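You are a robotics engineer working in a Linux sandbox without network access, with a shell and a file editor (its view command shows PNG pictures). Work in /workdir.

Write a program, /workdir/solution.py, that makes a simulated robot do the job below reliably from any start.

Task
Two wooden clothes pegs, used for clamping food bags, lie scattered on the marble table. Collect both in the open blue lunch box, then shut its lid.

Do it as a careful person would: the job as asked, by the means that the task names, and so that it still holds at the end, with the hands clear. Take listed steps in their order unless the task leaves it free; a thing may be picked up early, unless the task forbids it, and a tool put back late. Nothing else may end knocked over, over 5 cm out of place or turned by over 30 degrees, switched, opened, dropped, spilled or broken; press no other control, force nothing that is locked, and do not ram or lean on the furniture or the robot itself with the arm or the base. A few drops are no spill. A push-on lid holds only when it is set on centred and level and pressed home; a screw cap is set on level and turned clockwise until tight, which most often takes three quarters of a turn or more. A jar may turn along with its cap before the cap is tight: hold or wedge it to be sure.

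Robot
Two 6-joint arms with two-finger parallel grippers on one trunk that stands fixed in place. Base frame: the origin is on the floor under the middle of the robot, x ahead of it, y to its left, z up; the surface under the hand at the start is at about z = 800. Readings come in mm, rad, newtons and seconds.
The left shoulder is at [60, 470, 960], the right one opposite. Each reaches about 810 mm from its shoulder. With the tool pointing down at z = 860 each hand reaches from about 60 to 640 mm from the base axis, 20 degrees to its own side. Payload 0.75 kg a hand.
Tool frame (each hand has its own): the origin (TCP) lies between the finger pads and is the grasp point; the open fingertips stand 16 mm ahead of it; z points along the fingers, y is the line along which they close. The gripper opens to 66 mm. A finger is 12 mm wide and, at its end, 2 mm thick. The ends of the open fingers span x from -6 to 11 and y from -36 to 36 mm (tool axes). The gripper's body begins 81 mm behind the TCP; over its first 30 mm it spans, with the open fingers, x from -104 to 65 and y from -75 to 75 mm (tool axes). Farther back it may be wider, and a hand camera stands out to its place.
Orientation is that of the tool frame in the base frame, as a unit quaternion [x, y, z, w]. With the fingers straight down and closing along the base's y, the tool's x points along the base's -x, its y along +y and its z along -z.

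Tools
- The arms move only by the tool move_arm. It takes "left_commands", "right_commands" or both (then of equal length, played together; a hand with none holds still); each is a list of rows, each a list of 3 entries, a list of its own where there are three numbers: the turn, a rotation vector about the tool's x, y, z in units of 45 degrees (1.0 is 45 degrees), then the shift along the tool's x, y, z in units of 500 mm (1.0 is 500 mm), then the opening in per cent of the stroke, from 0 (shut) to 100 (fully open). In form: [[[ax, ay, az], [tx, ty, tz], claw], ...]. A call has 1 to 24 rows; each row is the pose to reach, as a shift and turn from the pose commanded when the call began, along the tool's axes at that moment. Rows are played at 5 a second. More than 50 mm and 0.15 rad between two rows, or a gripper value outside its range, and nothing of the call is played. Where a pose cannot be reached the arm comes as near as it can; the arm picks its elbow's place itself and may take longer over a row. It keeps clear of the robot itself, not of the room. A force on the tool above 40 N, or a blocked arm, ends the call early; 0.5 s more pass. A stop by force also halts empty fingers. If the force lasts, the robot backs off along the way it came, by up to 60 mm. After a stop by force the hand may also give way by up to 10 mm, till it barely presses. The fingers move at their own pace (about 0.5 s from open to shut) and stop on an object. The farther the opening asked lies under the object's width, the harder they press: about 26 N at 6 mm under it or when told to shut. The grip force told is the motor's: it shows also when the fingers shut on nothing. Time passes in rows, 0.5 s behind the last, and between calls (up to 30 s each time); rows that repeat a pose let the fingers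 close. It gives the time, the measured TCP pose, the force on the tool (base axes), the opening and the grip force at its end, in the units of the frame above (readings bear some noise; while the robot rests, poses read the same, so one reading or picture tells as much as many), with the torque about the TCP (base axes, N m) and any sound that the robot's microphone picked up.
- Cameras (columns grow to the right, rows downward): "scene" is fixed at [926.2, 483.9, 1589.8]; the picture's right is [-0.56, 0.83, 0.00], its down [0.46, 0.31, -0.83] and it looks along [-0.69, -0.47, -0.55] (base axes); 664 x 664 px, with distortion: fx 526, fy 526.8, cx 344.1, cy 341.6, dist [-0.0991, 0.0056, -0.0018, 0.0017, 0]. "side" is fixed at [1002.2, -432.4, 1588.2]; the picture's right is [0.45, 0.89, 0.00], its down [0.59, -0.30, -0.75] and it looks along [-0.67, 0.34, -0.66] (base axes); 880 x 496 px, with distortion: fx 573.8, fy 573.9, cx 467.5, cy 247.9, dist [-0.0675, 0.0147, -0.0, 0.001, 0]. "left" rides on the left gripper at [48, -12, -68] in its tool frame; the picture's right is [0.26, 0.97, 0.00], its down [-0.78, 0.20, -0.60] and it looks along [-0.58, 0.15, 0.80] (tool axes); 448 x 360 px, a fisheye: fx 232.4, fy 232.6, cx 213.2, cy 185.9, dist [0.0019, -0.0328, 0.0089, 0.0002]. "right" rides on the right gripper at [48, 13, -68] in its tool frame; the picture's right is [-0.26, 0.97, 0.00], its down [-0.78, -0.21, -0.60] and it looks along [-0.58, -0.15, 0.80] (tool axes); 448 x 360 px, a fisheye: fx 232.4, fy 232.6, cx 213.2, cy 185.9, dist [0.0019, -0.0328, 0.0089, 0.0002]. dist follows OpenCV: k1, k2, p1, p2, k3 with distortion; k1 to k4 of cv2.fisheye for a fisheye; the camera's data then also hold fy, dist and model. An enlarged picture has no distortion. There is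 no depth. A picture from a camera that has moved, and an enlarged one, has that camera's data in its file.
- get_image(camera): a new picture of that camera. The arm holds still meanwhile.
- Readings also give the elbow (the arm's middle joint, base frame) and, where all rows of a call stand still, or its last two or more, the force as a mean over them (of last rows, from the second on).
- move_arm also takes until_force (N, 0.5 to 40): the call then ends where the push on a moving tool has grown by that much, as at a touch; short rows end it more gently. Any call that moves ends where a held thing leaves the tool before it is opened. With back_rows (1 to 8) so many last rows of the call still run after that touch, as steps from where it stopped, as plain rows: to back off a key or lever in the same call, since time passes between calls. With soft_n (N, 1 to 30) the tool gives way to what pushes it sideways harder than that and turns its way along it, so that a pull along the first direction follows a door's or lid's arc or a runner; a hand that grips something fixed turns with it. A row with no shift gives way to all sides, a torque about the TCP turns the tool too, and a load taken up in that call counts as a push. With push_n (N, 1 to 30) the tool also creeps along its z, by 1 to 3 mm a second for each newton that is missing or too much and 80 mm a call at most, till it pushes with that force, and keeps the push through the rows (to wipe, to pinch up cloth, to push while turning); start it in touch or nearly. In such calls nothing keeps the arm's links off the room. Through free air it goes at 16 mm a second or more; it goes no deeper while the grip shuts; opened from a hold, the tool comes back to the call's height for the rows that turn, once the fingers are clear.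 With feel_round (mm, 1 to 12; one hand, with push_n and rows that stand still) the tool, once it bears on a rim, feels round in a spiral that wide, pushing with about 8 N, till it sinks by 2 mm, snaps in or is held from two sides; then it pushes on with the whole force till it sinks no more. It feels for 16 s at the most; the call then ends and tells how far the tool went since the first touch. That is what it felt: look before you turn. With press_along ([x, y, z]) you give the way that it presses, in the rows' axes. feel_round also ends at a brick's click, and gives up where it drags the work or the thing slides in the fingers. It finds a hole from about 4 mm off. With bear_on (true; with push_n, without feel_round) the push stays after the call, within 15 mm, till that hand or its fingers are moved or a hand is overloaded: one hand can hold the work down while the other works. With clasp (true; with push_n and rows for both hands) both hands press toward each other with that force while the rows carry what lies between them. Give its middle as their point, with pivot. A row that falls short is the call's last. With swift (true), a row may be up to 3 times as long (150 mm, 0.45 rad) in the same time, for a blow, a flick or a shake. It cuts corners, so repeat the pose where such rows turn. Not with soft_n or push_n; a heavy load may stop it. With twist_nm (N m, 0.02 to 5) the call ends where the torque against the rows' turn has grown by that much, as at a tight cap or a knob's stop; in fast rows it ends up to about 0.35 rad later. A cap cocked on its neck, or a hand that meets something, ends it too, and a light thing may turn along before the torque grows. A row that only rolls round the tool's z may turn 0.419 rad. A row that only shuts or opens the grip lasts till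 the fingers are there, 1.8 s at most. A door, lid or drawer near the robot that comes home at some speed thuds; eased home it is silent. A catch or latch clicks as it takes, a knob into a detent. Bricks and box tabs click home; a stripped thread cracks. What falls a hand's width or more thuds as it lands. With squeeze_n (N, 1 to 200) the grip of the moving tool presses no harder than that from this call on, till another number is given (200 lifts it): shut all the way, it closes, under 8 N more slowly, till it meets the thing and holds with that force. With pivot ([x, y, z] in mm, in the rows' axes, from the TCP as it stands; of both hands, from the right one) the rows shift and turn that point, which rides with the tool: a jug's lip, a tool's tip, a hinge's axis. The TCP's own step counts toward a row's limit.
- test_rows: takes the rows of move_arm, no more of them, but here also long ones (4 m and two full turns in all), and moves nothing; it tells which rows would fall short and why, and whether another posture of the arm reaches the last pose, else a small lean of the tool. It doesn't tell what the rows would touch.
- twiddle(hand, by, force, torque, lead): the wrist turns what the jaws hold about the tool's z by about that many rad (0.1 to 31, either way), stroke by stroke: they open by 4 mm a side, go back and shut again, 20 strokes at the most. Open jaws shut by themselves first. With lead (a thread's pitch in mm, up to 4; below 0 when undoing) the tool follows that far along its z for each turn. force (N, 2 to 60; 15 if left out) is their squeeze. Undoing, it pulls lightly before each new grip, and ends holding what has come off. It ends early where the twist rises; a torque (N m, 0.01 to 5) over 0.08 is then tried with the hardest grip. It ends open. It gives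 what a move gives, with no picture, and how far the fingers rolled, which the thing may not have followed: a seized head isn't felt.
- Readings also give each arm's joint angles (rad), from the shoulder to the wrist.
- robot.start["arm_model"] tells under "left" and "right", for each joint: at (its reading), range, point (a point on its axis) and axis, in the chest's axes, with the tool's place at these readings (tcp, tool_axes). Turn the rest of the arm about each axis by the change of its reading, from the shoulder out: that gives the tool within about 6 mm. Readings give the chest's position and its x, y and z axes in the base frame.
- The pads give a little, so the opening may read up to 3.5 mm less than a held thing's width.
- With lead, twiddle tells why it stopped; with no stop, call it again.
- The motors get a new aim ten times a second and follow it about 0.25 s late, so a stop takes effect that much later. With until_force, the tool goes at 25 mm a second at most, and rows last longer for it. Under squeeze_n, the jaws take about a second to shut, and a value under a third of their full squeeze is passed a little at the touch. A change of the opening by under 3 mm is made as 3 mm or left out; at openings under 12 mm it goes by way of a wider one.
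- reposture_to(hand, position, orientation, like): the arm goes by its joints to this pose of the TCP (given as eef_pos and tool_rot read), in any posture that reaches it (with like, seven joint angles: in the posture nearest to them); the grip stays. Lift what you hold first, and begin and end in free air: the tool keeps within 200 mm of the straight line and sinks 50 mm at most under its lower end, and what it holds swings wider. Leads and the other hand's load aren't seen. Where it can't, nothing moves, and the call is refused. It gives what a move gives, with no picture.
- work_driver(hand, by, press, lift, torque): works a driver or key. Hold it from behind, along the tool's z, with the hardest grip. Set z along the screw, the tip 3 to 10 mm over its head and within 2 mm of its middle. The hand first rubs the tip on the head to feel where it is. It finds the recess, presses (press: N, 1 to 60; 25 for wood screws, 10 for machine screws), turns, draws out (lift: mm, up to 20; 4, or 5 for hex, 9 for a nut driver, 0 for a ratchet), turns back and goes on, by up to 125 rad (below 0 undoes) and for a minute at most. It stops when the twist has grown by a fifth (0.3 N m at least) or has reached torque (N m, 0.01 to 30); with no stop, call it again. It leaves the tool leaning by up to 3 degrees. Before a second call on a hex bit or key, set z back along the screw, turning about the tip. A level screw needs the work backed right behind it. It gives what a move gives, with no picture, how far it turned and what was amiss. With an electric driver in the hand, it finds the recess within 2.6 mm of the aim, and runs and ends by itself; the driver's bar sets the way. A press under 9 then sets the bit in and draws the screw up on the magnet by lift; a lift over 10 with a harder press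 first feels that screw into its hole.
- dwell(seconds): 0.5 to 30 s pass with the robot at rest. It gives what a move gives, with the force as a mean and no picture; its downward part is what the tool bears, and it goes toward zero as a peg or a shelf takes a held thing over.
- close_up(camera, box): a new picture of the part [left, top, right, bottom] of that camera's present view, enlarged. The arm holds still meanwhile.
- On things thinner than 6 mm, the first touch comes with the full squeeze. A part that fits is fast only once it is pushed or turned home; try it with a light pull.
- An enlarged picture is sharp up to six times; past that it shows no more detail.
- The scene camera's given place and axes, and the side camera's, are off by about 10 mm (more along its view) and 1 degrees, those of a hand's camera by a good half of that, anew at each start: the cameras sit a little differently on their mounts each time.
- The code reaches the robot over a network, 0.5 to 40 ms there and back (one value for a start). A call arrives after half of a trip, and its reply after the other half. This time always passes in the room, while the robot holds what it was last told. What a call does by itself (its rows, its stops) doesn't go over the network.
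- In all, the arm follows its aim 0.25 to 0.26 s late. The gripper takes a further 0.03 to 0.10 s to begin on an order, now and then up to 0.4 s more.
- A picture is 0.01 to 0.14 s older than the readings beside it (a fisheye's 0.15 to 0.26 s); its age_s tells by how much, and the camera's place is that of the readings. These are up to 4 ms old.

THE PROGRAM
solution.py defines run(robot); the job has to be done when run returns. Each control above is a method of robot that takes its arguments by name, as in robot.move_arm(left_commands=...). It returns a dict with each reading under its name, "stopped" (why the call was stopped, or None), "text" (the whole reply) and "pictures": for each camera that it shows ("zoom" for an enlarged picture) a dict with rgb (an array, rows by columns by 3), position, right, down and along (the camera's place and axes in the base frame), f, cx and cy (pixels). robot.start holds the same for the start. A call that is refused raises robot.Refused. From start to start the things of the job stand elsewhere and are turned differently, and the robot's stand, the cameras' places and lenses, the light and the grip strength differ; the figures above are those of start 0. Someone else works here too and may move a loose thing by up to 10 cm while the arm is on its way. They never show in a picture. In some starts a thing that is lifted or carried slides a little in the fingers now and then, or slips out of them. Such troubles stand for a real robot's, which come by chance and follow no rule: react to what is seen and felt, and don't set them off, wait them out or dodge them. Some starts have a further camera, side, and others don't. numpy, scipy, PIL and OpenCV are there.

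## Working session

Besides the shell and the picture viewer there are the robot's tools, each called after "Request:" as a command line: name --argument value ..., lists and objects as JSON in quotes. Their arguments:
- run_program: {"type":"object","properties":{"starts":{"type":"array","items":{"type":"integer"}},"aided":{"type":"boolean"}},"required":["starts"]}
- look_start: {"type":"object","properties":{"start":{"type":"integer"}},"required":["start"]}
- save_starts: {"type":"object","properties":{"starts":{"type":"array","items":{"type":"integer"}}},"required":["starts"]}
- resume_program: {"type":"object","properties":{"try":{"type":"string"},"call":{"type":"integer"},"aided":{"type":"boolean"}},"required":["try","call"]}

Start 0 reads:
t: 0.0
left_eef_pos: [300.5, 470.4, 1158.0]
left_tool_rot: [0.0, 1.0, 0.0, -0.003]
left_force: [0.6, 1.2, 0.5]
left_wrist_torque: [-0.02, -0.08, 0.04]
left_width: 66.0
left_gripper_force: 0.1
left_joint angles: [-0.002, -0.337, 0.0, 1.587, 0.0, 1.899, -0.003]
left_elbow: [17.0, 470.1, 1263.0]
right_eef_pos: [292.3, -367.7, 1196.3]
right_tool_rot: [-0.001, 1.0, -0.003, -0.002]
right_force: [-0.1, 0.1, -1.1]
right_wrist_torque: [0.06, -0.04, 0.03]
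right_width: 66.0
right_gripper_force: 0.1
right_joint angles: [0.417, -0.244, 0.0, 1.365, -0.003, 2.028, 0.414]
right_elbow: [46.1, -476.0, 1264.9]
chest position: [0.1, -0.1, 959.9]
chest axes: [[1.0, -0.0002, 0.0], [0.0002, 1.0, 0.0], [0.0, 0.0, 1.0]]
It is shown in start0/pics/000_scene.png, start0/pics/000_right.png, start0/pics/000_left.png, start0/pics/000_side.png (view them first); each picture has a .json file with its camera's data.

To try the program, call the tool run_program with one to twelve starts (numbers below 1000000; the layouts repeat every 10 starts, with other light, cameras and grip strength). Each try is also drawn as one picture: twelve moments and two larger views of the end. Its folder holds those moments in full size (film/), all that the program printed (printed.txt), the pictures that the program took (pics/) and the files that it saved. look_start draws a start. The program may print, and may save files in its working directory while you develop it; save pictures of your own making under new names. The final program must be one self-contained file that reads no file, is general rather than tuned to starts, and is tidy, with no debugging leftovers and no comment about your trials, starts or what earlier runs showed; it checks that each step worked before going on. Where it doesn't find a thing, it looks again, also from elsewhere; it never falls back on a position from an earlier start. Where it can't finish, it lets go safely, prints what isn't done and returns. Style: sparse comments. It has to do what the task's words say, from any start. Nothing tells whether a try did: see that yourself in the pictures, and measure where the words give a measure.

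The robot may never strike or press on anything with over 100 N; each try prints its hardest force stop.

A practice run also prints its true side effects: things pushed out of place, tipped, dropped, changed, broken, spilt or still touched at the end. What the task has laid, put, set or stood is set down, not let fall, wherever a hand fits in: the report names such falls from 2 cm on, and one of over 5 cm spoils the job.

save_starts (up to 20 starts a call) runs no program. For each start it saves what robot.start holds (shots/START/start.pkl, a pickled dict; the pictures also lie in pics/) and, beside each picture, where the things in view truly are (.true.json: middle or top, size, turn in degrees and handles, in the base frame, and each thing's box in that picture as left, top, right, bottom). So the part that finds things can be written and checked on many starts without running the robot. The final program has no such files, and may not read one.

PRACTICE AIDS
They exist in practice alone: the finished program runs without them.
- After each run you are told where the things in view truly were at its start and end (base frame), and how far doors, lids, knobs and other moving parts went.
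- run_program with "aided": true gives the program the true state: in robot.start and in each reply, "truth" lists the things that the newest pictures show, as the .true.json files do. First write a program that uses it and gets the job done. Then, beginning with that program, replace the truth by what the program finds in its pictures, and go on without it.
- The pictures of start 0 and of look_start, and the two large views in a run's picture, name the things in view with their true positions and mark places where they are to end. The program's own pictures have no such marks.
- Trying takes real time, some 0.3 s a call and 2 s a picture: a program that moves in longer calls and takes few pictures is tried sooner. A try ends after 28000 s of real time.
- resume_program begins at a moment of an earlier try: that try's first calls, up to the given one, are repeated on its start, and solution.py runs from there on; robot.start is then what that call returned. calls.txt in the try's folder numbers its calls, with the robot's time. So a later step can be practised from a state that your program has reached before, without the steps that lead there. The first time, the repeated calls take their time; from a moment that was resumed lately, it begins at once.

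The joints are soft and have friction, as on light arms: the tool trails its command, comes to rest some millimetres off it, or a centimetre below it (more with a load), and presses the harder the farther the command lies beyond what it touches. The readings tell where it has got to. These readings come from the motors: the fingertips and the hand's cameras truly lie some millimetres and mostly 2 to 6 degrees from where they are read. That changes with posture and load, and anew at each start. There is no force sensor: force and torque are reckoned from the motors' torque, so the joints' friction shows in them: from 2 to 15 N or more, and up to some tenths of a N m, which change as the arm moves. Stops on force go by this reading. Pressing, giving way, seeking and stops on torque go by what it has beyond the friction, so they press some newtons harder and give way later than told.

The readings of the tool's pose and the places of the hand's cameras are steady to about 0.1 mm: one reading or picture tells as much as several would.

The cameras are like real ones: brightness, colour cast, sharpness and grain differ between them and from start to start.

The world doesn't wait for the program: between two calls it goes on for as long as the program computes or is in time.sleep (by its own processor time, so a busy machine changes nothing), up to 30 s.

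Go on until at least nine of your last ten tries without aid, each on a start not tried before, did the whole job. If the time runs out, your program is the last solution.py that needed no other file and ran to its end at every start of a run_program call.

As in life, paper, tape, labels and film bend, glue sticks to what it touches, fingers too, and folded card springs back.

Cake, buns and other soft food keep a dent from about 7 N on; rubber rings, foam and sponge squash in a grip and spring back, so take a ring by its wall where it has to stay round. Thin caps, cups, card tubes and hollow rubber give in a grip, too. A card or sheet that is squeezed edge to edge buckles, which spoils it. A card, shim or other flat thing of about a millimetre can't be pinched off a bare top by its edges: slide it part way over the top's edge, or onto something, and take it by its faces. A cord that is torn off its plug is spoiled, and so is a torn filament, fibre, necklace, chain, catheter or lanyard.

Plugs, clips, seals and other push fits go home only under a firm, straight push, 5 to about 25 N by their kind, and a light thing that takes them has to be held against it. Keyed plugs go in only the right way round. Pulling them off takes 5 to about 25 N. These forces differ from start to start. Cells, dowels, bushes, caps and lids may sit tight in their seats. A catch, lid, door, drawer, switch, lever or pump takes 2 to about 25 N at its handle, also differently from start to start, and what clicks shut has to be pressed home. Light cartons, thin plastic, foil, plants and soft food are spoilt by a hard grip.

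```bash
cd /workdir; ls -laR . | head -60; cat start0/pics/*.json; nproc; free -g; python3 -c "import cv2, scipy, numpy; print(cv2.__version__, scipy.__version__, numpy.__version__)"; pip list 2>/dev/null
```

```text
.:
total 16
drwxr-xr-x  4 agent agent 4096 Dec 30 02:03 .
drwxr-xr-x 22 root  root  4096 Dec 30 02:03 ..
drwxr-xr-x  2 agent agent 4096 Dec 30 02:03 pics
drwxr-xr-x  3 agent agent 4096 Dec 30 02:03 start0

./pics:
total 8
drwxr-xr-x 2 agent agent 4096 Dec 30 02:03 .
drwxr-xr-x 4 agent agent 4096 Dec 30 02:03 ..

./start0:
total 12
drwxr-xr-x 3 agent agent 4096 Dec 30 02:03 .
drwxr-xr-x 4 agent agent 4096 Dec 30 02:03 ..
drwxr-xr-x 2 agent agent 4096 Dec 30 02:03 pics

./start0/pics:
total 1604
drwxr-xr-x 2 agent agent   4096 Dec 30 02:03 .
drwxr-xr-x 3 agent agent   4096 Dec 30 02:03 ..
-rw-r--r-- 1 agent agent    271 Jan  1  1970 000_left.json
-rw-r--r-- 1 agent agent 234799 Jan  1  1970 000_left.png
-rw-r--r-- 1 agent agent    274 Jan  1  1970 000_right.json
-rw-r--r-- 1 agent agent 216478 Jan  1  1970 000_right.png
-rw-r--r-- 1 agent agent    275 Jan  1  1970 000_scene.json
-rw-r--r-- 1 agent agent 638654 Jan  1  1970 000_scene.png
-rw-r--r-- 1 agent agent    269 Jan  1  1970 000_side.json
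-rw-r--r-- 1 agent agent 520728 Jan  1  1970 000_side.png
{"position": [252.8, 457.5, 1224.7], "right": [-0.2547, 0.967, 0.0005], "down": [0.7782, 0.2046, 0.5938], "along": [0.5741, 0.1516, -0.8047], "f": 232.4, "cx": 213.2, "cy": 185.9, "fy": 232.6, "dist": [0.0019, -0.0328, 0.0089, 0.0002], "model": "fisheye", "age_s": 0.224}{"position": [245.4, -354.8, 1264.4], "right": [0.2548, 0.967, -0.0066], "down": [0.7777, -0.2009, 0.5957], "along": [0.5746, -0.1569, -0.8032], "f": 232.4, "cx": 213.2, "cy": 185.9, "fy": 232.6, "dist": [0.0019, -0.0328, 0.0089, 0.0002], "model": "fisheye", "age_s": 0.213}{"position": [926.2, 483.9, 1589.8], "right": [-0.5624, 0.8268, 0.0], "down": [0.4579, 0.3115, -0.8327], "along": [-0.6885, -0.4683, -0.5538], "f": 526.0, "cx": 344.1, "cy": 341.6, "fy": 526.8, "dist": [-0.0991, 0.0056, -0.0018, 0.0017, 0], "model": "radial", "age_s": 0.027}{"position": [1002.2, -432.4, 1588.2], "right": [0.451, 0.8925, 0.0], "down": [0.5933, -0.2998, -0.7471], "along": [-0.6668, 0.337, -0.6647], "f": 573.8, "cx": 467.5, "cy": 247.9, "fy": 573.9, "dist": [-0.0675, 0.0147, -0.0, 0.001, 0], "model": "radial", "age_s": 0.04}2
               total        used        free      shared  buff/cache   available
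Mem:               3           0           3           0           0           3
Swap:              0           0           0
4.12.0 1.16.1 2.3.5
```

View /workdir/start0/pics/000_scene.png

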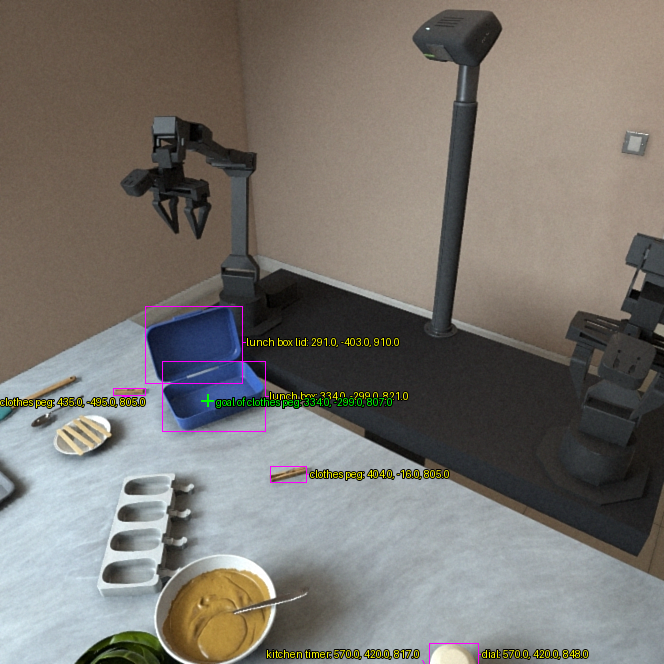

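View /workdir/start0/pics/000_side.png

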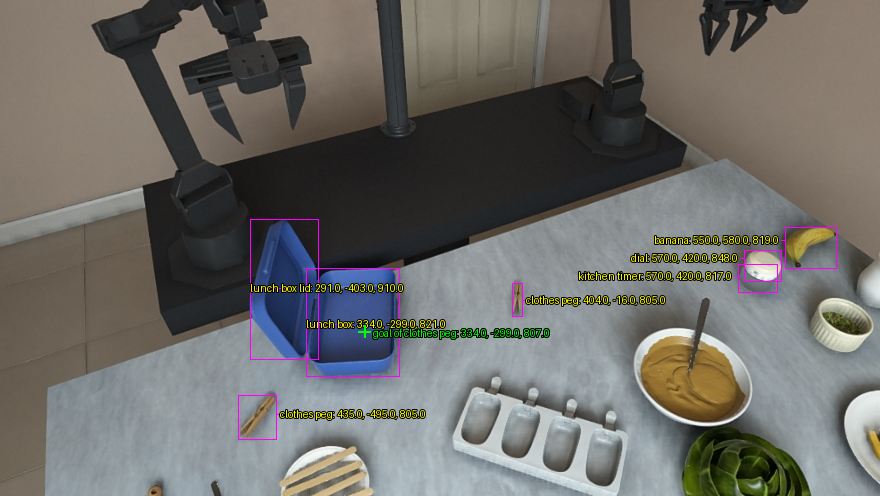

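View /workdir/start0/pics/000_left.png

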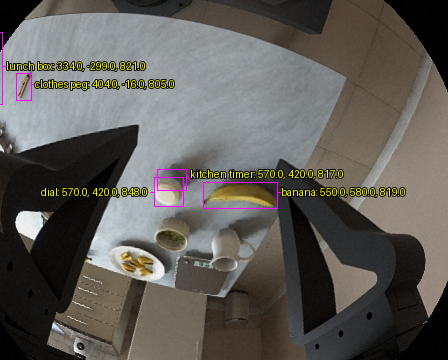

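View /workdir/start0/pics/000_right.png

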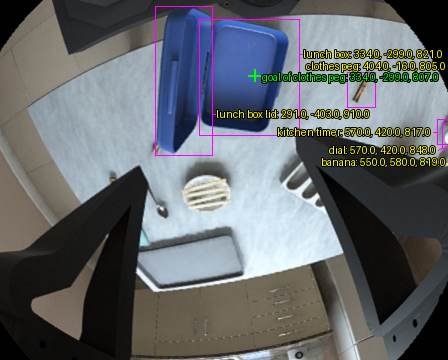

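Request:
save_starts --starts '[0,1,2,3,4,5,6,7,8,9,10,11,12,13,14,15,16,17,18,19]'

```text
shots/0: start.pkl, pics/000_scene.true.json, pics/000_right.true.json, pics/000_left.true.json, pics/000_side.true.json
shots/1: start.pkl, pics/000_scene.true.json, pics/000_right.true.json, pics/000_left.true.json, pics/000_side.true.json
shots/2: start.pkl, pics/000_scene.true.json, pics/000_right.true.json, pics/000_left.true.json, pics/000_side.true.json
shots/3: start.pkl, pics/000_scene.true.json, pics/000_right.true.json, pics/000_left.true.json, pics/000_side.true.json
shots/4: start.pkl, pics/000_scene.true.json, pics/000_right.true.json, pics/000_left.true.json, pics/000_side.true.json
shots/5: start.pkl, pics/000_scene.true.json, pics/000_right.true.json, pics/000_left.true.json, pics/000_side.true.json
shots/6: start.pkl, pics/000_scene.true.json, pics/000_right.true.json, pics/000_left.true.json, pics/000_side.true.json
shots/7: start.pkl, pics/000_scene.true.json, pics/000_right.true.json, pics/000_left.true.json, pics/000_side.true.json
shots/8: start.pkl, pics/000_scene.true.json, pics/000_right.true.json, pics/000_left.true.json, pics/000_side.true.json
shots/9: start.pkl, pics/000_scene.true.json, pics/000_right.true.json, pics/000_left.true.json, pics/000_side.true.json
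shots/10: start.pkl, pics/000_scene.true.json, pics/000_right.true.json, pics/000_left.true.json, pics/000_side.true.json
shots/11: start.pkl, pics/000_scene.true.json, pics/000_right.true.json, pics/000_left.true.json, pics/000_side.true.json
shots/12: start.pkl, pics/000_scene.true.json, pics/000_right.true.json, pics/000_left.true.json, pics/000_side.true.json
shots/13: start.pkl, pics/000_scene.true.json, pics/000_right.true.json, pics/000_left.true.json, pics/000_side.true.json
shots/14: start.pkl, pics/000_scene.true.json, pics/000_right.true.json, pics/000_left.true.json, pics/000_side.true.json
shots/15: start.pkl, pics/000_scene.true.json, pics/000_right.true.json, pics/000_left.true.json, pics/000_side.true.json
shots/16: start.pkl, pics/000_scene.true.json, pics/000_right.true.json, pics/000_left.true.json, pics/000_side.true.json
shots/17: start.pkl, pics/000_scene.true.json, pics/000_right.true.json, pics/000_left.true.json, pics/000_side.true.json
shots/18: start.pkl, pics/000_scene.true.json, pics/000_right.true.json, pics/000_left.true.json, pics/000_side.true.json
shots/19: start.pkl, pics/000_scene.true.json, pics/000_right.true.json, pics/000_left.true.json, pics/000_side.true.json
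```

```bash
cd /workdir; ls shots/0 shots/0/pics; cat shots/0/pics/000_scene.true.json; echo; cat shots/0/pics/000_side.true.json; python3 -c "
import pickle
s=pickle.load(open('shots/0/start.pkl','rb'))
for k,v in s.items():
    if k=='pictures':
        for c,p in v.items(): print(c,{a:(b if a!='rgb' else b.shape) for a,b in p.items()})
    else: print(repr(k),v)
"
```

```text
shots/0:
pics
start.pkl

shots/0/pics:
000_left.json
000_left.png
000_left.true.json
000_right.json
000_right.png
000_right.true.json
000_scene.json
000_scene.png
000_scene.true.json
000_side.json
000_side.png
000_side.true.json
{"time_s": 0.0, "things": [{"name": "clothes peg", "centre": [404.0, -16.0, 805.0], "size": [72.0, 12.0, 10.0], "yaw": 146.0, "tilt": 0, "foot_top_z": [800.0, 810.0], "box": [270, 466, 306, 482]}, {"name": "lunch box", "centre": [334.0, -299.0, 821.0], "size": [210.0, 138.0, 43.0], "yaw": 158.0, "tilt": 0, "foot_top_z": [800.0, 843.0], "box": [162, 361, 265, 431]}, {"name": "clothes peg", "centre": [435.0, -495.0, 805.0], "size": [72.0, 12.0, 10.0], "yaw": 129.0, "tilt": 0, "foot_top_z": [800.0, 810.0], "box": [113, 388, 145, 395]}, {"name": "lunch box lid", "centre": [291.0, -403.0, 910.0], "handles": [[291.0, -404.0, 981.0]], "moves": "turns", "axis": [0.93, -0.38, 0.0], "pivot": [307.0, -365.0, 844.0], "now": 105.0, "shut_open": [0.0, 105.0], "box": [145, 306, 242, 383]}, {"name": "dial", "centre": [570.0, 420.0, 848.0], "moves": "turns", "axis": [0.0, 0.0, -1.0], "pivot": [570.0, 420.0, 839.0], "now": 0.0, "shut_open": [0.0, 355.0], "box": [429, 643, 478, 695]}, {"name": "banana", "centre": [550.0, 580.0, 819.0], "size": [175.0, 62.0, 38.0], "yaw": -78.0, "tilt": 0, "foot_top_z": [800.0, 838.0]}, {"name": "kitchen timer", "centre": [570.0, 420.0, 817.0], "size": [62.0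, 62.0, 34.0], "yaw": -102.0, "tilt": 0, "foot_top_z": [800.0, 834.0], "box": [426, 666, 473, 704]}]}
{"time_s": 0.0, "things": [{"name": "clothes peg", "centre": [404.0, -16.0, 805.0], "size": [72.0, 12.0, 10.0], "yaw": 146.0, "tilt": 0, "foot_top_z": [800.0, 810.0], "box": [512, 283, 522, 316]}, {"name": "lunch box", "centre": [334.0, -299.0, 821.0], "size": [210.0, 138.0, 43.0], "yaw": 158.0, "tilt": 0, "foot_top_z": [800.0, 843.0], "box": [306, 268, 399, 376]}, {"name": "clothes peg", "centre": [435.0, -495.0, 805.0], "size": [72.0, 12.0, 10.0], "yaw": 129.0, "tilt": 0, "foot_top_z": [800.0, 810.0], "box": [238, 395, 276, 439]}, {"name": "lunch box lid", "centre": [291.0, -403.0, 910.0], "handles": [[291.0, -404.0, 981.0]], "moves": "turns", "axis": [0.93, -0.38, 0.0], "pivot": [307.0, -365.0, 844.0], "now": 105.0, "shut_open": [0.0, 105.0], "box": [250, 219, 318, 359]}, {"name": "dial", "centre": [570.0, 420.0, 848.0], "moves": "turns", "axis": [0.0, 0.0, -1.0], "pivot": [570.0, 420.0, 839.0], "now": 0.0, "shut_open": [0.0, 355.0], "box": [744, 250, 781, 281]}, {"name": "banana", "centre": [550.0, 580.0, 819.0], "size": [175.0, 62.0, 38.0], "yaw": -78.0, "tilt": 0, "foot_top_z": [800.0, 838.0], "box": [785, 227, 836, 268]}, {"name": "kitchen timer", "centre": [570.0, 420.0, 817.0], "size": [62.0, 62.0, 34.0], "yaw": -102.0, "tilt": 0, "foot_top_z": [800.0, 834.0], "box": [738, 264, 777, 292]}]}'stopped' None
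'text' t: 0.0
left_eef_pos: [300.5, 470.4, 1158.0]
left_tool_rot: [0.0, 1.0, 0.0, -0.003]
left_force: [0.6, 1.2, 0.5]
left_wrist_torque: [-0.02, -0.08, 0.04]
left_width: 66.0
left_gripper_force: 0.1
left_joint angles: [-0.002, -0.337, 0.0, 1.587, 0.0, 1.899, -0.003]
left_elbow: [17.0, 470.1, 1263.0]
right_eef_pos: [292.3, -367.7, 1196.3]
right_tool_rot: [-0.001, 1.0, -0.003, -0.002]
right_force: [-0.1, 0.1, -1.1]
right_wrist_torque: [0.06, -0.04, 0.03]
right_width: 66.0
right_gripper_force: 0.1
right_joint angles: [0.417, -0.244, 0.0, 1.365, -0.003, 2.028, 0.414]
right_elbow: [46.1, -476.0, 1264.9]
chest position: [0.1, -0.1, 959.9]
chest axes: [[1.0, -0.0002, 0.0], [0.0002, 1.0, 0.0], [0.0, 0.0, 1.0]]
't' 0.0
'left_eef_pos' [300.5, 470.4, 1158.0]
'left_tool_rot' [0.0, 1.0, 0.0, -0.003]
'left_force' [0.6, 1.2, 0.5]
'left_wrist_torque' [-0.02, -0.08, 0.04]
'left_width' 66.0
'left_gripper_force' 0.1
'left_joint angles' [-0.002, -0.337, 0.0, 1.587, 0.0, 1.899, -0.003]
'left_elbow' [17.0, 470.1, 1263.0]
'right_eef_pos' [292.3, -367.7, 1196.3]
'right_tool_rot' [-0.001, 1.0, -0.003, -0.002]
'right_force' [-0.1, 0.1, -1.1]
'right_wrist_torque' [0.06, -0.04, 0.03]
'right_width' 66.0
'right_gripper_force' 0.1
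'right_joint angles' [0.417, -0.244, 0.0, 1.365, -0.003, 2.028, 0.414]
'right_elbow' [46.1, -476.0, 1264.9]
'chest position' [0.1, -0.1, 959.9]
'chest axes' [[1.0, -0.0002, 0.0], [0.0002, 1.0, 0.0], [0.0, 0.0, 1.0]]
scene {'position': array([ 926.2,  483.9, 1589.8]), 'right': array([-0.5624,  0.8268,  0.    ]), 'down': array([ 0.4579,  0.3115, -0.8327]), 'along': array([-0.6885, -0.4683, -0.5538]), 'f': 526.0, 'cx': 344.1, 'cy': 341.6, 'fy': 526.8, 'dist': array([-0.0991,  0.0056, -0.0018,  0.0017,  0.    ]), 'model': 'radial', 'age_s': 0.027, 'rgb': (664, 664, 3)}
right {'position': array([ 245.4, -354.8, 1264.4]), 'right': array([ 0.2548,  0.967 , -0.0066]), 'down': array([ 0.7777, -0.2009,  0.5957]), 'along': array([ 0.5746, -0.1569, -0.8032]), 'f': 232.4, 'cx': 213.2, 'cy': 185.9, 'fy': 232.6, 'dist': array([ 0.0019, -0.0328,  0.0089,  0.0002]), 'model': 'fisheye', 'age_s': 0.213, 'rgb': (360, 448, 3)}
left {'position': array([ 252.8,  457.5, 1224.7]), 'right': array([-2.547e-01,  9.670e-01,  5.000e-04]), 'down': array([0.7782, 0.2046, 0.5938]), 'along': array([ 0.5741,  0.1516, -0.8047]), 'f': 232.4, 'cx': 213.2, 'cy': 185.9, 'fy': 232.6, 'dist': array([ 0.0019, -0.0328,  0.0089,  0.0002]), 'model': 'fisheye', 'age_s': 0.224, 'rgb': (360, 448, 3)}
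side {'position': array([1002.2, -432.4, 1588.2]), 'right': array([0.451 , 0.8925, 0.    ]), 'down': array([ 0.5933, -0.2998, -0.7471]), 'along': array([-0.6668,  0.337 , -0.6647]), 'f': 573.8, 'cx': 467.5, 'cy': 247.9, 'fy': 573.9, 'dist': array([-0.0675,  0.0147, -0.    ,  0.001 ,  0.    ]), 'model': 'radial', 'age_s': 0.04, 'rgb': (496, 880, 3)}
'arm_model' {'left': {'at': [-0.00192, -0.33755, 0.0, 1.58633, -0.00035, 1.89909, -0.00314], 'range': [[-3.05433, 3.05433], [-1.81514, 1.22173], [0.0, 0.0], [0.03491, 3.10669], [-3.05433, 3.05433], [-1.8326, 2.19911], [-3.05433, 3.05433]], 'point': [[60.0, 470.0, -48.0], [60.0, 470.0, 0.0], [60.0, 470.0, 0.0], [16.9, 469.9, 302.8], [206.6, 470.3, 366.1], [301.4, 470.4, 397.7], [300.8, 470.5, 293.0]], 'axis': [[0.0, 0.0, -1.0], [-0.0018, 1.0, 0.0], [0.0, 0.0, 0.0], [-0.0018, 1.0, 0.0], [-0.9486, -0.0017, -0.3165], [-0.0019, 1.0, 0.0003], [0.0063, -0.0003, 1.0]], 'slides': [False, False, False, False, False, False, False], 'tcp': [300.3, 470.5, 198.0], 'tool_axes': [[-1.0, 0.0003, 0.0055], [0.0003, 1.0, 0.0003], [-0.0055, 0.0003, -1.0]]}, 'right': {'at': [0.41731, -0.24452, 0.0, 1.36467, -0.00262, 2.02895, 0.41294], 'range': [[-3.05433, 3.05433], [-1.81514, 1.22173], [0.0, 0.0], [0.03491, 3.10669], [-3.05433, 3.05433], [-1.8326, 2.19911], [-3.05433, 3.05433]], 'point': [[60.0, -470.0, -48.1], [60.0, -470.0, 0.0], [60.0, -470.0, 0.0], [46.4, -476.0, 305.5], [211.0, -403.1, 392.6], [293.3, -366.6, 436.2], [292.7, -367.1, 331.4]], 'axis': [[0.0, 0.0, 1.0], [-0.4052, 0.9142, 0.0], [0.0, 0.0, 0.0], [-0.4052, 0.9142, 0.0], [0.8229, 0.3648, 0.4356], [-0.4042, 0.9147, -0.0024], [-0.0058, -0.0052, -1.0]], 'slides': [False, False, False, False, False, False, False], 'tcp': [292.2, -367.6, 236.4], 'tool_axes': [[-1.0, -0.0023, 0.005], [-0.0023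, 1.0, -0.0052], [-0.005, -0.0052, -1.0]]}}
```

```bash
cd /workdir; cat > summ.py <<'E'
import pickle, json, glob, sys
import numpy as np
for i in map(int, sys.argv[1:]):
    s=pickle.load(open(f'shots/{i}/start.pkl','rb'))
    things={}
    for f in glob.glob(f'shots/{i}/pics/*.true.json'):
        for t in json.load(open(f))['things']:
            things[(t['name'],tuple(t['centre']))]=t
    print('==',i,list(s['pictures']), s['left_eef_pos'], s['right_eef_pos'], s['chest position'])
    for c,p in s['pictures'].items():
        if c in('scene','side'): print('   ',c,p['position'],p['along'],p['f'],p['rgb'].shape)
        else: print('   ',c,p['f'],p['rgb'].shape,p['model'])
    for k,t in sorted(things.items()):
        t={a:b for a,b in t.items() if a not in('box','tilt','moves')}
        print('  ',t)
E
python3 summ.py 0 1 2 3 4 5 6 7 8 9 10 11 12
```

```text
== 0 ['scene', 'right', 'left', 'side'] [300.5, 470.4, 1158.0] [292.3, -367.7, 1196.3] [0.1, -0.1, 959.9]
    scene [ 926.2  483.9 1589.8] [-0.6885 -0.4683 -0.5538] 526.0 (664, 664, 3)
    right 232.4 (360, 448, 3) fisheye
    left 232.4 (360, 448, 3) fisheye
    side [1002.2 -432.4 1588.2] [-0.6668  0.337  -0.6647] 573.8 (496, 880, 3)
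   {'name': 'banana', 'centre': [550.0, 580.0, 819.0], 'size': [175.0, 62.0, 38.0], 'yaw': -78.0, 'foot_top_z': [800.0, 838.0]}
   {'name': 'clothes peg', 'centre': [404.0, -16.0, 805.0], 'size': [72.0, 12.0, 10.0], 'yaw': 146.0, 'foot_top_z': [800.0, 810.0]}
   {'name': 'clothes peg', 'centre': [435.0, -495.0, 805.0], 'size': [72.0, 12.0, 10.0], 'yaw': 129.0, 'foot_top_z': [800.0, 810.0]}
   {'name': 'dial', 'centre': [570.0, 420.0, 848.0], 'axis': [0.0, 0.0, -1.0], 'pivot': [570.0, 420.0, 839.0], 'now': 0.0, 'shut_open': [0.0, 355.0]}
   {'name': 'kitchen timer', 'centre': [570.0, 420.0, 817.0], 'size': [62.0, 62.0, 34.0], 'yaw': -102.0, 'foot_top_z': [800.0, 834.0]}
   {'name': 'lunch box', 'centre': [334.0, -299.0, 821.0], 'size': [210.0, 138.0, 43.0], 'yaw': 158.0, 'foot_top_z': [800.0, 843.0]}
   {'name': 'lunch box lid', 'centre': [291.0, -403.0, 910.0], 'handles': [[291.0, -404.0, 981.0]], 'axis': [0.93, -0.38, 0.0], 'pivot': [307.0, -365.0, 844.0], 'now': 105.0, 'shut_open': [0.0, 105.0]}
== 1 ['scene', 'right', 'left', 'side'] [270.9, 104.3, 1087.1] [267.1, -111.8, 1087.7] [-0.1, -0.0, 960.0]
    scene [ 787.  -241.9 1686.8] [-0.4673  0.2965 -0.8329] 645.5 (664, 664, 3)
    right 232.4 (360, 448, 3) fisheye
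    left 232.4 (360, 448, 3) fisheye
    side [ 203.  -749.4 1892.4] [ 0.1368  0.6301 -0.7643] 663.9 (496, 880, 3)
   {'name': 'clothes peg', 'centre': [456.0, 343.0, 805.0], 'size': [72.0, 12.0, 10.0], 'yaw': -41.0, 'foot_top_z': [800.0, 810.0]}
   {'name': 'clothes peg', 'centre': [465.0, -248.0, 805.0], 'size': [72.0, 12.0, 10.0], 'yaw': 73.0, 'foot_top_z': [800.0, 810.0]}
   {'name': 'lunch box', 'centre': [437.0, -56.0, 821.0], 'size': [210.0, 138.0, 43.0], 'yaw': -7.0, 'foot_top_z': [800.0, 843.0]}
   {'name': 'lunch box lid', 'centre': [451.0, 55.0, 910.0], 'handles': [[451.0, 57.0, 981.0]], 'axis': [-0.99, 0.13, 0.0], 'pivot': [446.0, 14.0, 844.0], 'now': 105.0, 'shut_open': [0.0, 105.0]}
== 2 ['scene', 'right', 'left', 'side'] [279.4, 77.5, 1086.2] [313.4, -165.0, 1088.1] [-0.1, -0.1, 959.9]
    scene [ 928.  -291.3 1516.5] [-0.6325  0.3371 -0.6974] 696.9 (664, 664, 3)
    right 232.4 (360, 448, 3) fisheye
    left 232.4 (360, 448, 3) fisheye
    side [1158.5 -966.1 1955. ] [-0.4888  0.579  -0.6525] 663.9 (496, 880, 3)
   {'name': 'clothes peg', 'centre': [445.0, 291.0, 805.0], 'size': [72.0, 12.0, 10.0], 'yaw': -137.0, 'foot_top_z': [800.0, 810.0]}
   {'name': 'clothes peg', 'centre': [484.0, -251.0, 805.0], 'size': [72.0, 12.0, 10.0], 'yaw': -37.0, 'foot_top_z': [800.0, 810.0]}
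   {'name': 'lolly stick', 'centre': [614.0, -335.0, 821.0], 'size': [113.0, 10.0, 2.0], 'yaw': -87.0, 'foot_top_z': [820.0, 822.0]}
   {'name': 'lunch box', 'centre': [411.0, -50.0, 821.0], 'size': [210.0, 138.0, 43.0], 'yaw': -111.0, 'foot_top_z': [800.0, 843.0]}
   {'name': 'lunch box lid', 'centre': [516.0, -90.0, 910.0], 'handles': [[517.0, -90.0, 981.0]], 'axis': [0.36, 0.93, 0.0], 'pivot': [477.0, -75.0, 844.0], 'now': 105.0, 'shut_open': [0.0, 105.0]}
== 3 ['scene', 'right', 'left', 'side'] [307.6, 175.6, 1115.1] [273.2, -96.8, 1086.5] [-0.0, 0.1, 960.1]
    scene [ 940.6 -230.5 1955.6] [-0.5106  0.2235 -0.8303] 824.4 (664, 664, 3)
    right 232.4 (360, 448, 3) fisheye
    left 232.4 (360, 448, 3) fisheye
    side [ 838.1  598.8 1898.5] [-0.4588 -0.467  -0.7559] 663.9 (496, 880, 3)
   {'name': 'clothes peg', 'centre': [386.0, 278.0, 805.0], 'size': [72.0, 12.0, 10.0], 'yaw': 167.0, 'foot_top_z': [800.0, 810.0]}
   {'name': 'clothes peg', 'centre': [472.0, -180.0, 805.0], 'size': [72.0, 12.0, 10.0], 'yaw': 158.0, 'foot_top_z': [800.0, 810.0]}
   {'name': 'lunch box', 'centre': [346.0, 3.0, 821.0], 'size': [210.0, 138.0, 43.0], 'yaw': 158.0, 'foot_top_z': [800.0, 843.0]}
   {'name': 'lunch box lid', 'centre': [304.0, -101.0, 910.0], 'handles': [[303.0, -102.0, 981.0]], 'axis': [0.93, -0.38, 0.0], 'pivot': [319.0, -63.0, 844.0], 'now': 105.0, 'shut_open': [0.0, 105.0]}
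== 4 ['scene', 'right', 'left', 'side'] [279.5, 218.5, 1146.4] [285.0, -56.4, 1086.6] [-0.2, -0.1, 960.0]
    scene [-168.3  446.8 1565.1] [ 0.5394 -0.5012 -0.6767] 753.8 (664, 664, 3)
    right 232.4 (360, 448, 3) fisheye
    left 232.4 (360, 448, 3) fisheye
    side [ 854.1  650.1 1803.1] [-0.4957 -0.5118 -0.7017] 663.9 (496, 880, 3)
   {'name': 'clothes peg', 'centre': [279.0, 256.0, 805.0], 'size': [72.0, 12.0, 10.0], 'yaw': 171.0, 'foot_top_z': [800.0, 810.0]}
   {'name': 'clothes peg', 'centre': [456.0, -158.0, 805.0], 'size': [72.0, 12.0, 10.0], 'yaw': 114.0, 'foot_top_z': [800.0, 810.0]}
   {'name': 'lunch box', 'centre': [367.0, 106.0, 821.0], 'size': [210.0, 138.0, 43.0], 'yaw': -146.0, 'foot_top_z': [800.0, 843.0]}
   {'name': 'lunch box lid', 'centre': [430.0, 14.0, 910.0], 'handles': [[431.0, 12.0, 981.0]], 'axis': [0.83, 0.56, 0.0], 'pivot': [407.0, 47.0, 844.0], 'now': 105.0, 'shut_open': [0.0, 105.0]}
== 5 ['scene', 'right', 'left', 'side'] [301.3, 290.3, 1121.0] [300.6, -469.8, 1158.4] [-0.1, -0.1, 960.0]
    scene [-224.   221.8 1711.9] [ 0.6066 -0.2929 -0.7391] 597.6 (664, 664, 3)
    right 232.4 (360, 448, 3) fisheye
    left 232.4 (360, 448, 3) fisheye
    side [ 830.8 -717.2 1477.2] [-0.5561  0.6839 -0.4722] 663.9 (496, 880, 3)
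   {'name': 'clothes peg', 'centre': [460.0, -39.0, 805.0], 'size': [72.0, 12.0, 10.0], 'yaw': -7.0, 'foot_top_z': [800.0, 810.0]}
   {'name': 'clothes peg', 'centre': [561.0, 273.0, 805.0], 'size': [72.0, 12.0, 10.0], 'yaw': -91.0, 'foot_top_z': [800.0, 810.0]}
   {'name': 'lunch box', 'centre': [432.0, 150.0, 821.0], 'size': [210.0, 138.0, 43.0], 'yaw': 93.0, 'foot_top_z': [800.0, 843.0]}
   {'name': 'lunch box lid', 'centre': [320.0, 144.0, 910.0], 'handles': [[318.0, 144.0, 981.0]], 'axis': [0.06, -1.0, 0.0], 'pivot': [361.0, 146.0, 844.0], 'now': 105.0, 'shut_open': [0.0, 105.0]}
== 6 ['scene', 'right', 'left', 'side'] [287.0, 40.5, 1086.1] [374.8, -333.9, 1088.1] [0.0, -0.1, 960.0]
    scene [ 627.2 -459.6 1651. ] [-0.3962  0.4002 -0.8263] 694.3 (664, 664, 3)
    right 232.4 (360, 448, 3) fisheye
    left 232.4 (360, 448, 3) fisheye
    side [1146.6  821.8 1866.2] [-0.546  -0.5874 -0.5974] 663.9 (496, 880, 3)
   {'name': 'clothes peg', 'centre': [289.0, -427.0, 805.0], 'size': [72.0, 12.0, 10.0], 'yaw': 162.0, 'foot_top_z': [800.0, 810.0]}
   {'name': 'clothes peg', 'centre': [468.0, 72.0, 805.0], 'size': [72.0, 12.0, 10.0], 'yaw': -23.0, 'foot_top_z': [800.0, 810.0]}
   {'name': 'lolly stick', 'centre': [564.0, -335.0, 821.0], 'size': [113.0, 10.0, 2.0], 'yaw': -87.0, 'foot_top_z': [820.0, 822.0]}
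   {'name': 'lolly stick', 'centre': [584.0, -335.0, 821.0], 'size': [113.0, 10.0, 2.0], 'yaw': -92.0, 'foot_top_z': [820.0, 822.0]}
   {'name': 'lolly stick', 'centre': [605.0, -335.0, 821.0], 'size': [113.0, 10.0, 2.0], 'yaw': -88.0, 'foot_top_z': [820.0, 822.0]}
   {'name': 'lolly stick', 'centre': [626.0, -335.0, 821.0], 'size': [113.0, 10.0, 2.0], 'yaw': -94.0, 'foot_top_z': [820.0, 822.0]}
   {'name': 'lunch box', 'centre': [367.0, -124.0, 821.0], 'size': [210.0, 138.0, 43.0], 'yaw': -50.0, 'foot_top_z': [800.0, 843.0]}
   {'name': 'lunch box lid', 'centre': [452.0, -51.0, 910.0], 'handles': [[454.0, -50.0, 981.0]], 'axis': [-0.65, 0.76, 0.0], 'pivot': [421.0, -78.0, 844.0], 'now': 105.0, 'shut_open': [0.0, 105.0]}
   {'name': 'saucer', 'centre': [595.0, -335.0, 810.0], 'size': [120.0, 118.0, 20.0], 'yaw': -90.0, 'foot_top_z': [800.0, 820.0]}
   {'name': 'teaspoon', 'centre': [580.0, -470.0, 807.0], 'size': [140.0, 29.0, 14.0], 'yaw': 5.0, 'foot_top_z': [800.0, 814.0], 'handles': [[561.0, -472.0, 807.0]]}
== 7 ['scene', 'right', 'left', 'side'] [290.3, 16.8, 1086.1] [400.0, -338.7, 1088.1] [0.1, 0.1, 960.0]
    scene [ 919.5 -140.5 1520.9] [-0.7344  0.0255 -0.6782] 669.1 (664, 664, 3)
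    right 232.4 (360, 448, 3) fisheye
    left 232.4 (360, 448, 3) fisheye
    side [1436.8 -642.7 1919.9] [-0.7092  0.3588 -0.6069] 663.9 (496, 880, 3)
   {'name': 'clothes peg', 'centre': [358.0, -337.0, 805.0], 'size': [72.0, 12.0, 10.0], 'yaw': -176.0, 'foot_top_z': [800.0, 810.0]}
   {'name': 'clothes peg', 'centre': [537.0, 56.0, 805.0], 'size': [72.0, 12.0, 10.0], 'yaw': 132.0, 'foot_top_z': [800.0, 810.0]}
   {'name': 'lolly stick', 'centre': [614.0, -435.0, 821.0], 'size': [113.0, 10.0, 2.0], 'yaw': -87.0, 'foot_top_z': [820.0, 822.0]}
   {'name': 'lolly stick', 'centre': [634.0, -435.0, 821.0], 'size': [113.0, 10.0, 2.0], 'yaw': -92.0, 'foot_top_z': [820.0, 822.0]}
   {'name': 'lolly stick', 'centre': [655.0, -435.0, 821.0], 'size': [113.0, 10.0, 2.0], 'yaw': -88.0, 'foot_top_z': [820.0, 822.0]}
   {'name': 'lolly stick', 'centre': [676.0, -435.0, 821.0], 'size': [113.0, 10.0, 2.0], 'yaw': -94.0, 'foot_top_z': [820.0, 822.0]}
   {'name': 'lunch box', 'centre': [439.0, -128.0, 821.0], 'size': [210.0, 138.0, 43.0], 'yaw': 109.0, 'foot_top_z': [800.0, 843.0]}
   {'name': 'lunch box lid', 'centre': [334.0, -165.0, 910.0], 'handles': [[332.0, -166.0, 981.0]], 'axis': [0.33, -0.94, 0.0], 'pivot': [372.0, -152.0, 844.0], 'now': 105.0, 'shut_open': [0.0, 105.0]}
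   {'name': 'saucer', 'centre': [645.0, -435.0, 810.0], 'size': [120.0, 118.0, 20.0], 'yaw': -90.0, 'foot_top_z': [800.0, 820.0]}
   {'name': 'teaspoon', 'centre': [630.0, -570.0, 807.0], 'size': [140.0, 29.0, 14.0], 'yaw': 5.0, 'foot_top_z': [800.0, 814.0], 'handles': [[611.0, -572.0, 807.0]]}
== 8 ['scene', 'right', 'left', 'side'] [307.2, 176.2, 1087.5] [266.8, -114.4, 1126.6] [0.2, 0.1, 960.0]
    scene [ 814.7  308.3 1631.8] [-0.5514 -0.3317 -0.7655] 692.1 (664, 664, 3)
    right 232.4 (360, 448, 3) fisheye
    left 232.4 (360, 448, 3) fisheye
    side [ 658.2 -573.1 1468.2] [-0.409   0.6549 -0.6355] 503.9 (496, 880, 3)
   {'name': 'clothes peg', 'centre': [432.0, 292.0, 805.0], 'size': [72.0, 12.0, 10.0], 'yaw': -101.0, 'foot_top_z': [800.0, 810.0]}
   {'name': 'clothes peg', 'centre': [468.0, -217.0, 805.0], 'size': [72.0, 12.0, 10.0], 'yaw': -51.0, 'foot_top_z': [800.0, 810.0]}
   {'name': 'lunch box', 'centre': [421.0, 19.0, 821.0], 'size': [210.0, 138.0, 43.0], 'yaw': 39.0, 'foot_top_z': [800.0, 843.0]}
   {'name': 'lunch box lid', 'centre': [351.0, 106.0, 910.0], 'handles': [[350.0, 108.0, 981.0]], 'axis': [-0.78, -0.63, 0.0], 'pivot': [377.0, 74.0, 844.0], 'now': 105.0, 'shut_open': [0.0, 105.0]}
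== 9 ['scene', 'right', 'left', 'side'] [268.0, 112.8, 1087.2] [262.7, -123.0, 1087.2] [-0.1, -0.1, 959.9]
    scene [1262.7  165.9 1607.1] [-0.8096 -0.1603 -0.5646] 824.4 (664, 664, 3)
    right 232.4 (360, 448, 3) fisheye
    left 232.4 (360, 448, 3) fisheye
    side [ 519.8 -906.9 1606.9] [-0.1375  0.8021 -0.5812] 663.9 (496, 880, 3)
   {'name': 'clothes peg', 'centre': [380.0, 153.0, 805.0], 'size': [72.0, 12.0, 10.0], 'yaw': -83.0, 'foot_top_z': [800.0, 810.0]}
   {'name': 'clothes peg', 'centre': [419.0, -174.0, 805.0], 'size': [72.0, 12.0, 10.0], 'yaw': -11.0, 'foot_top_z': [800.0, 810.0]}
   {'name': 'lunch box', 'centre': [465.0, -11.0, 821.0], 'size': [210.0, 138.0, 43.0], 'yaw': -88.0, 'foot_top_z': [800.0, 843.0]}
   {'name': 'lunch box lid', 'centre': [577.0, -8.0, 910.0], 'handles': [[579.0, -8.0, 981.0]], 'axis': [-0.03, 1.0, 0.0], 'pivot': [536.0, -9.0, 844.0], 'now': 105.0, 'shut_open': [0.0, 105.0]}
== 10 ['scene', 'right', 'left', 'side'] [397.2, 470.8, 1125.4] [341.3, -354.3, 1130.1] [0.1, 0.0, 960.0]
    scene [ 862.9  368.5 1733.6] [-0.6002 -0.3737 -0.7072] 527.2 (664, 664, 3)
    right 232.4 (360, 448, 3) fisheye
    left 232.4 (360, 448, 3) fisheye
    side [ 449.8  864.6 2022.5] [-0.1126 -0.7184 -0.6864] 663.9 (496, 880, 3)
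   {'name': 'banana', 'centre': [550.0, 580.0, 819.0], 'size': [175.0, 62.0, 38.0], 'yaw': -78.0, 'foot_top_z': [800.0, 838.0]}
   {'name': 'clothes peg', 'centre': [404.0, -16.0, 805.0], 'size': [72.0, 12.0, 10.0], 'yaw': 146.0, 'foot_top_z': [800.0, 810.0]}
   {'name': 'clothes peg', 'centre': [435.0, -495.0, 805.0], 'size': [72.0, 12.0, 10.0], 'yaw': 129.0, 'foot_top_z': [800.0, 810.0]}
   {'name': 'dial', 'centre': [570.0, 420.0, 848.0], 'axis': [0.0, 0.0, -1.0], 'pivot': [570.0, 420.0, 839.0], 'now': 0.0, 'shut_open': [0.0, 355.0]}
   {'name': 'kitchen timer', 'centre': [570.0, 420.0, 817.0], 'size': [62.0, 62.0, 34.0], 'yaw': -102.0, 'foot_top_z': [800.0, 834.0]}
   {'name': 'lolly stick', 'centre': [564.0, -435.0, 821.0], 'size': [113.0, 10.0, 2.0], 'yaw': -87.0, 'foot_top_z': [820.0, 822.0]}
   {'name': 'lolly stick', 'centre': [584.0, -435.0, 821.0], 'size': [113.0, 10.0, 2.0], 'yaw': -92.0, 'foot_top_z': [820.0, 822.0]}
   {'name': 'lolly stick', 'centre': [605.0, -435.0, 821.0], 'size': [113.0, 10.0, 2.0], 'yaw': -88.0, 'foot_top_z': [820.0, 822.0]}
   {'name': 'lolly stick', 'centre': [626.0, -435.0, 821.0], 'size': [113.0, 10.0, 2.0], 'yaw': -94.0, 'foot_top_z': [820.0, 822.0]}
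   {'name': 'lunch box', 'centre': [334.0, -299.0, 821.0], 'size': [210.0, 138.0, 43.0], 'yaw': 158.0, 'foot_top_z': [800.0, 843.0]}
   {'name': 'lunch box lid', 'centre': [292.0, -402.0, 910.0], 'handles': [[291.0, -404.0, 981.0]], 'axis': [0.93, -0.38, 0.0], 'pivot': [307.0, -365.0, 844.0], 'now': 105.0, 'shut_open': [0.0, 105.0]}
   {'name': 'milk jug', 'centre': [700.0, 610.0, 850.0], 'size': [115.0, 75.0, 100.0], 'yaw': 110.0, 'foot_top_z': [800.0, 900.0], 'handles': [[682.0, 660.0, 864.0]]}
   {'name': 'saucer', 'centre': [595.0, -435.0, 810.0], 'size': [120.0, 118.0, 20.0], 'yaw': -90.0, 'foot_top_z': [800.0, 820.0]}
== 11 ['scene', 'right', 'left', 'side'] [266.1, 116.7, 1087.4] [264.4, -118.4, 1130.1] [0.2, -0.1, 959.9]
    scene [1018.2 -308.1 1412.8] [-0.7467  0.3868 -0.5411] 652.8 (664, 664, 3)
    right 232.4 (360, 448, 3) fisheye
    left 232.4 (360, 448, 3) fisheye
    side [1104.5 -863.  2095.9] [-0.4558  0.5285 -0.7162] 663.9 (496, 880, 3)
   {'name': 'clothes peg', 'centre': [456.0, 343.0, 805.0], 'size': [72.0, 12.0, 10.0], 'yaw': -41.0, 'foot_top_z': [800.0, 810.0]}
   {'name': 'clothes peg', 'centre': [465.0, -248.0, 805.0], 'size': [72.0, 12.0, 10.0], 'yaw': 72.0, 'foot_top_z': [800.0, 810.0]}
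   {'name': 'lunch box', 'centre': [437.0, -56.0, 821.0], 'size': [210.0, 138.0, 43.0], 'yaw': -7.0, 'foot_top_z': [800.0, 843.0]}
   {'name': 'lunch box lid', 'centre': [451.0, 55.0, 910.0], 'handles': [[451.0, 57.0, 981.0]], 'axis': [-0.99, 0.13, 0.0], 'pivot': [446.0, 14.0, 844.0], 'now': 105.0, 'shut_open': [0.0, 105.0]}
== 12 ['scene', 'right', 'left', 'side'] [276.7, 86.9, 1086.4] [305.2, -179.6, 1088.1] [0.0, -0.0, 960.0]
    scene [1010.7 -233.9 1431.8] [-0.7489  0.2936 -0.5941] 694.3 (664, 664, 3)
    right 232.4 (360, 448, 3) fisheye
    left 232.4 (360, 448, 3) fisheye
    side [ 753.4 -934.8 1601.8] [-0.3415  0.7422 -0.5766] 663.9 (496, 880, 3)
   {'name': 'clothes peg', 'centre': [445.0, 291.0, 805.0], 'size': [72.0, 12.0, 10.0], 'yaw': -137.0, 'foot_top_z': [800.0, 810.0]}
   {'name': 'clothes peg', 'centre': [484.0, -251.0, 805.0], 'size': [72.0, 12.0, 10.0], 'yaw': -37.0, 'foot_top_z': [800.0, 810.0]}
   {'name': 'linen drawer', 'centre': [507.0, -245.0, 698.0], 'handles': [[287.0, -245.0, 718.0]], 'axis': [-1.0, 0.0, 0.0], 'now': 0.0, 'shut_open': [0.0, 340.0]}
   {'name': 'lolly stick', 'centre': [614.0, -335.0, 821.0], 'size': [113.0, 10.0, 2.0], 'yaw': -87.0, 'foot_top_z': [820.0, 822.0]}
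   {'name': 'lunch box', 'centre': [411.0, -50.0, 821.0], 'size': [210.0, 138.0, 43.0], 'yaw': -111.0, 'foot_top_z': [800.0, 843.0]}
   {'name': 'lunch box lid', 'centre': [516.0, -90.0, 910.0], 'handles': [[517.0, -91.0, 981.0]], 'axis': [0.36, 0.93, 0.0], 'pivot': [477.0, -75.0, 844.0], 'now': 105.0, 'shut_open': [0.0, 105.0]}
```

```bash
cd /workdir; cat > mont.py <<'E'
import pickle, sys, cv2, numpy as np
cam=sys.argv[1]; out=sys.argv[2]; cols=int(sys.argv[3]); W=int(sys.argv[4])
ims=[]
for i in map(int, sys.argv[5:]):
    s=pickle.load(open(f'shots/{i}/start.pkl','rb'))
    if cam not in s['pictures']: continue
    im=s['pictures'][cam]['rgb'][:,:,::-1].copy()
    im=cv2.resize(im,(W,int(W*im.shape[0]/im.shape[1])))
    cv2.putText(im,str(i),(5,25),0,0.9,(0,255,255),2)
    ims.append(im)
H=max(i.shape[0] for i in ims)
ims=[cv2.copyMakeBorder(i,0,H-i.shape[0],0,0,0) for i in ims]
while len(ims)%cols: ims.append(ims[0]*0)
cv2.imwrite(out,np.vstack([np.hstack(ims[i:i+cols]) for i in range(0,len(ims),cols)]))
E
mkdir -p v; python3 mont.py scene v/a.png 3 664 1 2 3 4 5 6;  python3 mont.py scene v/b.png 3 664 7 8 9 10 11 12
```

```text
(no output)
```

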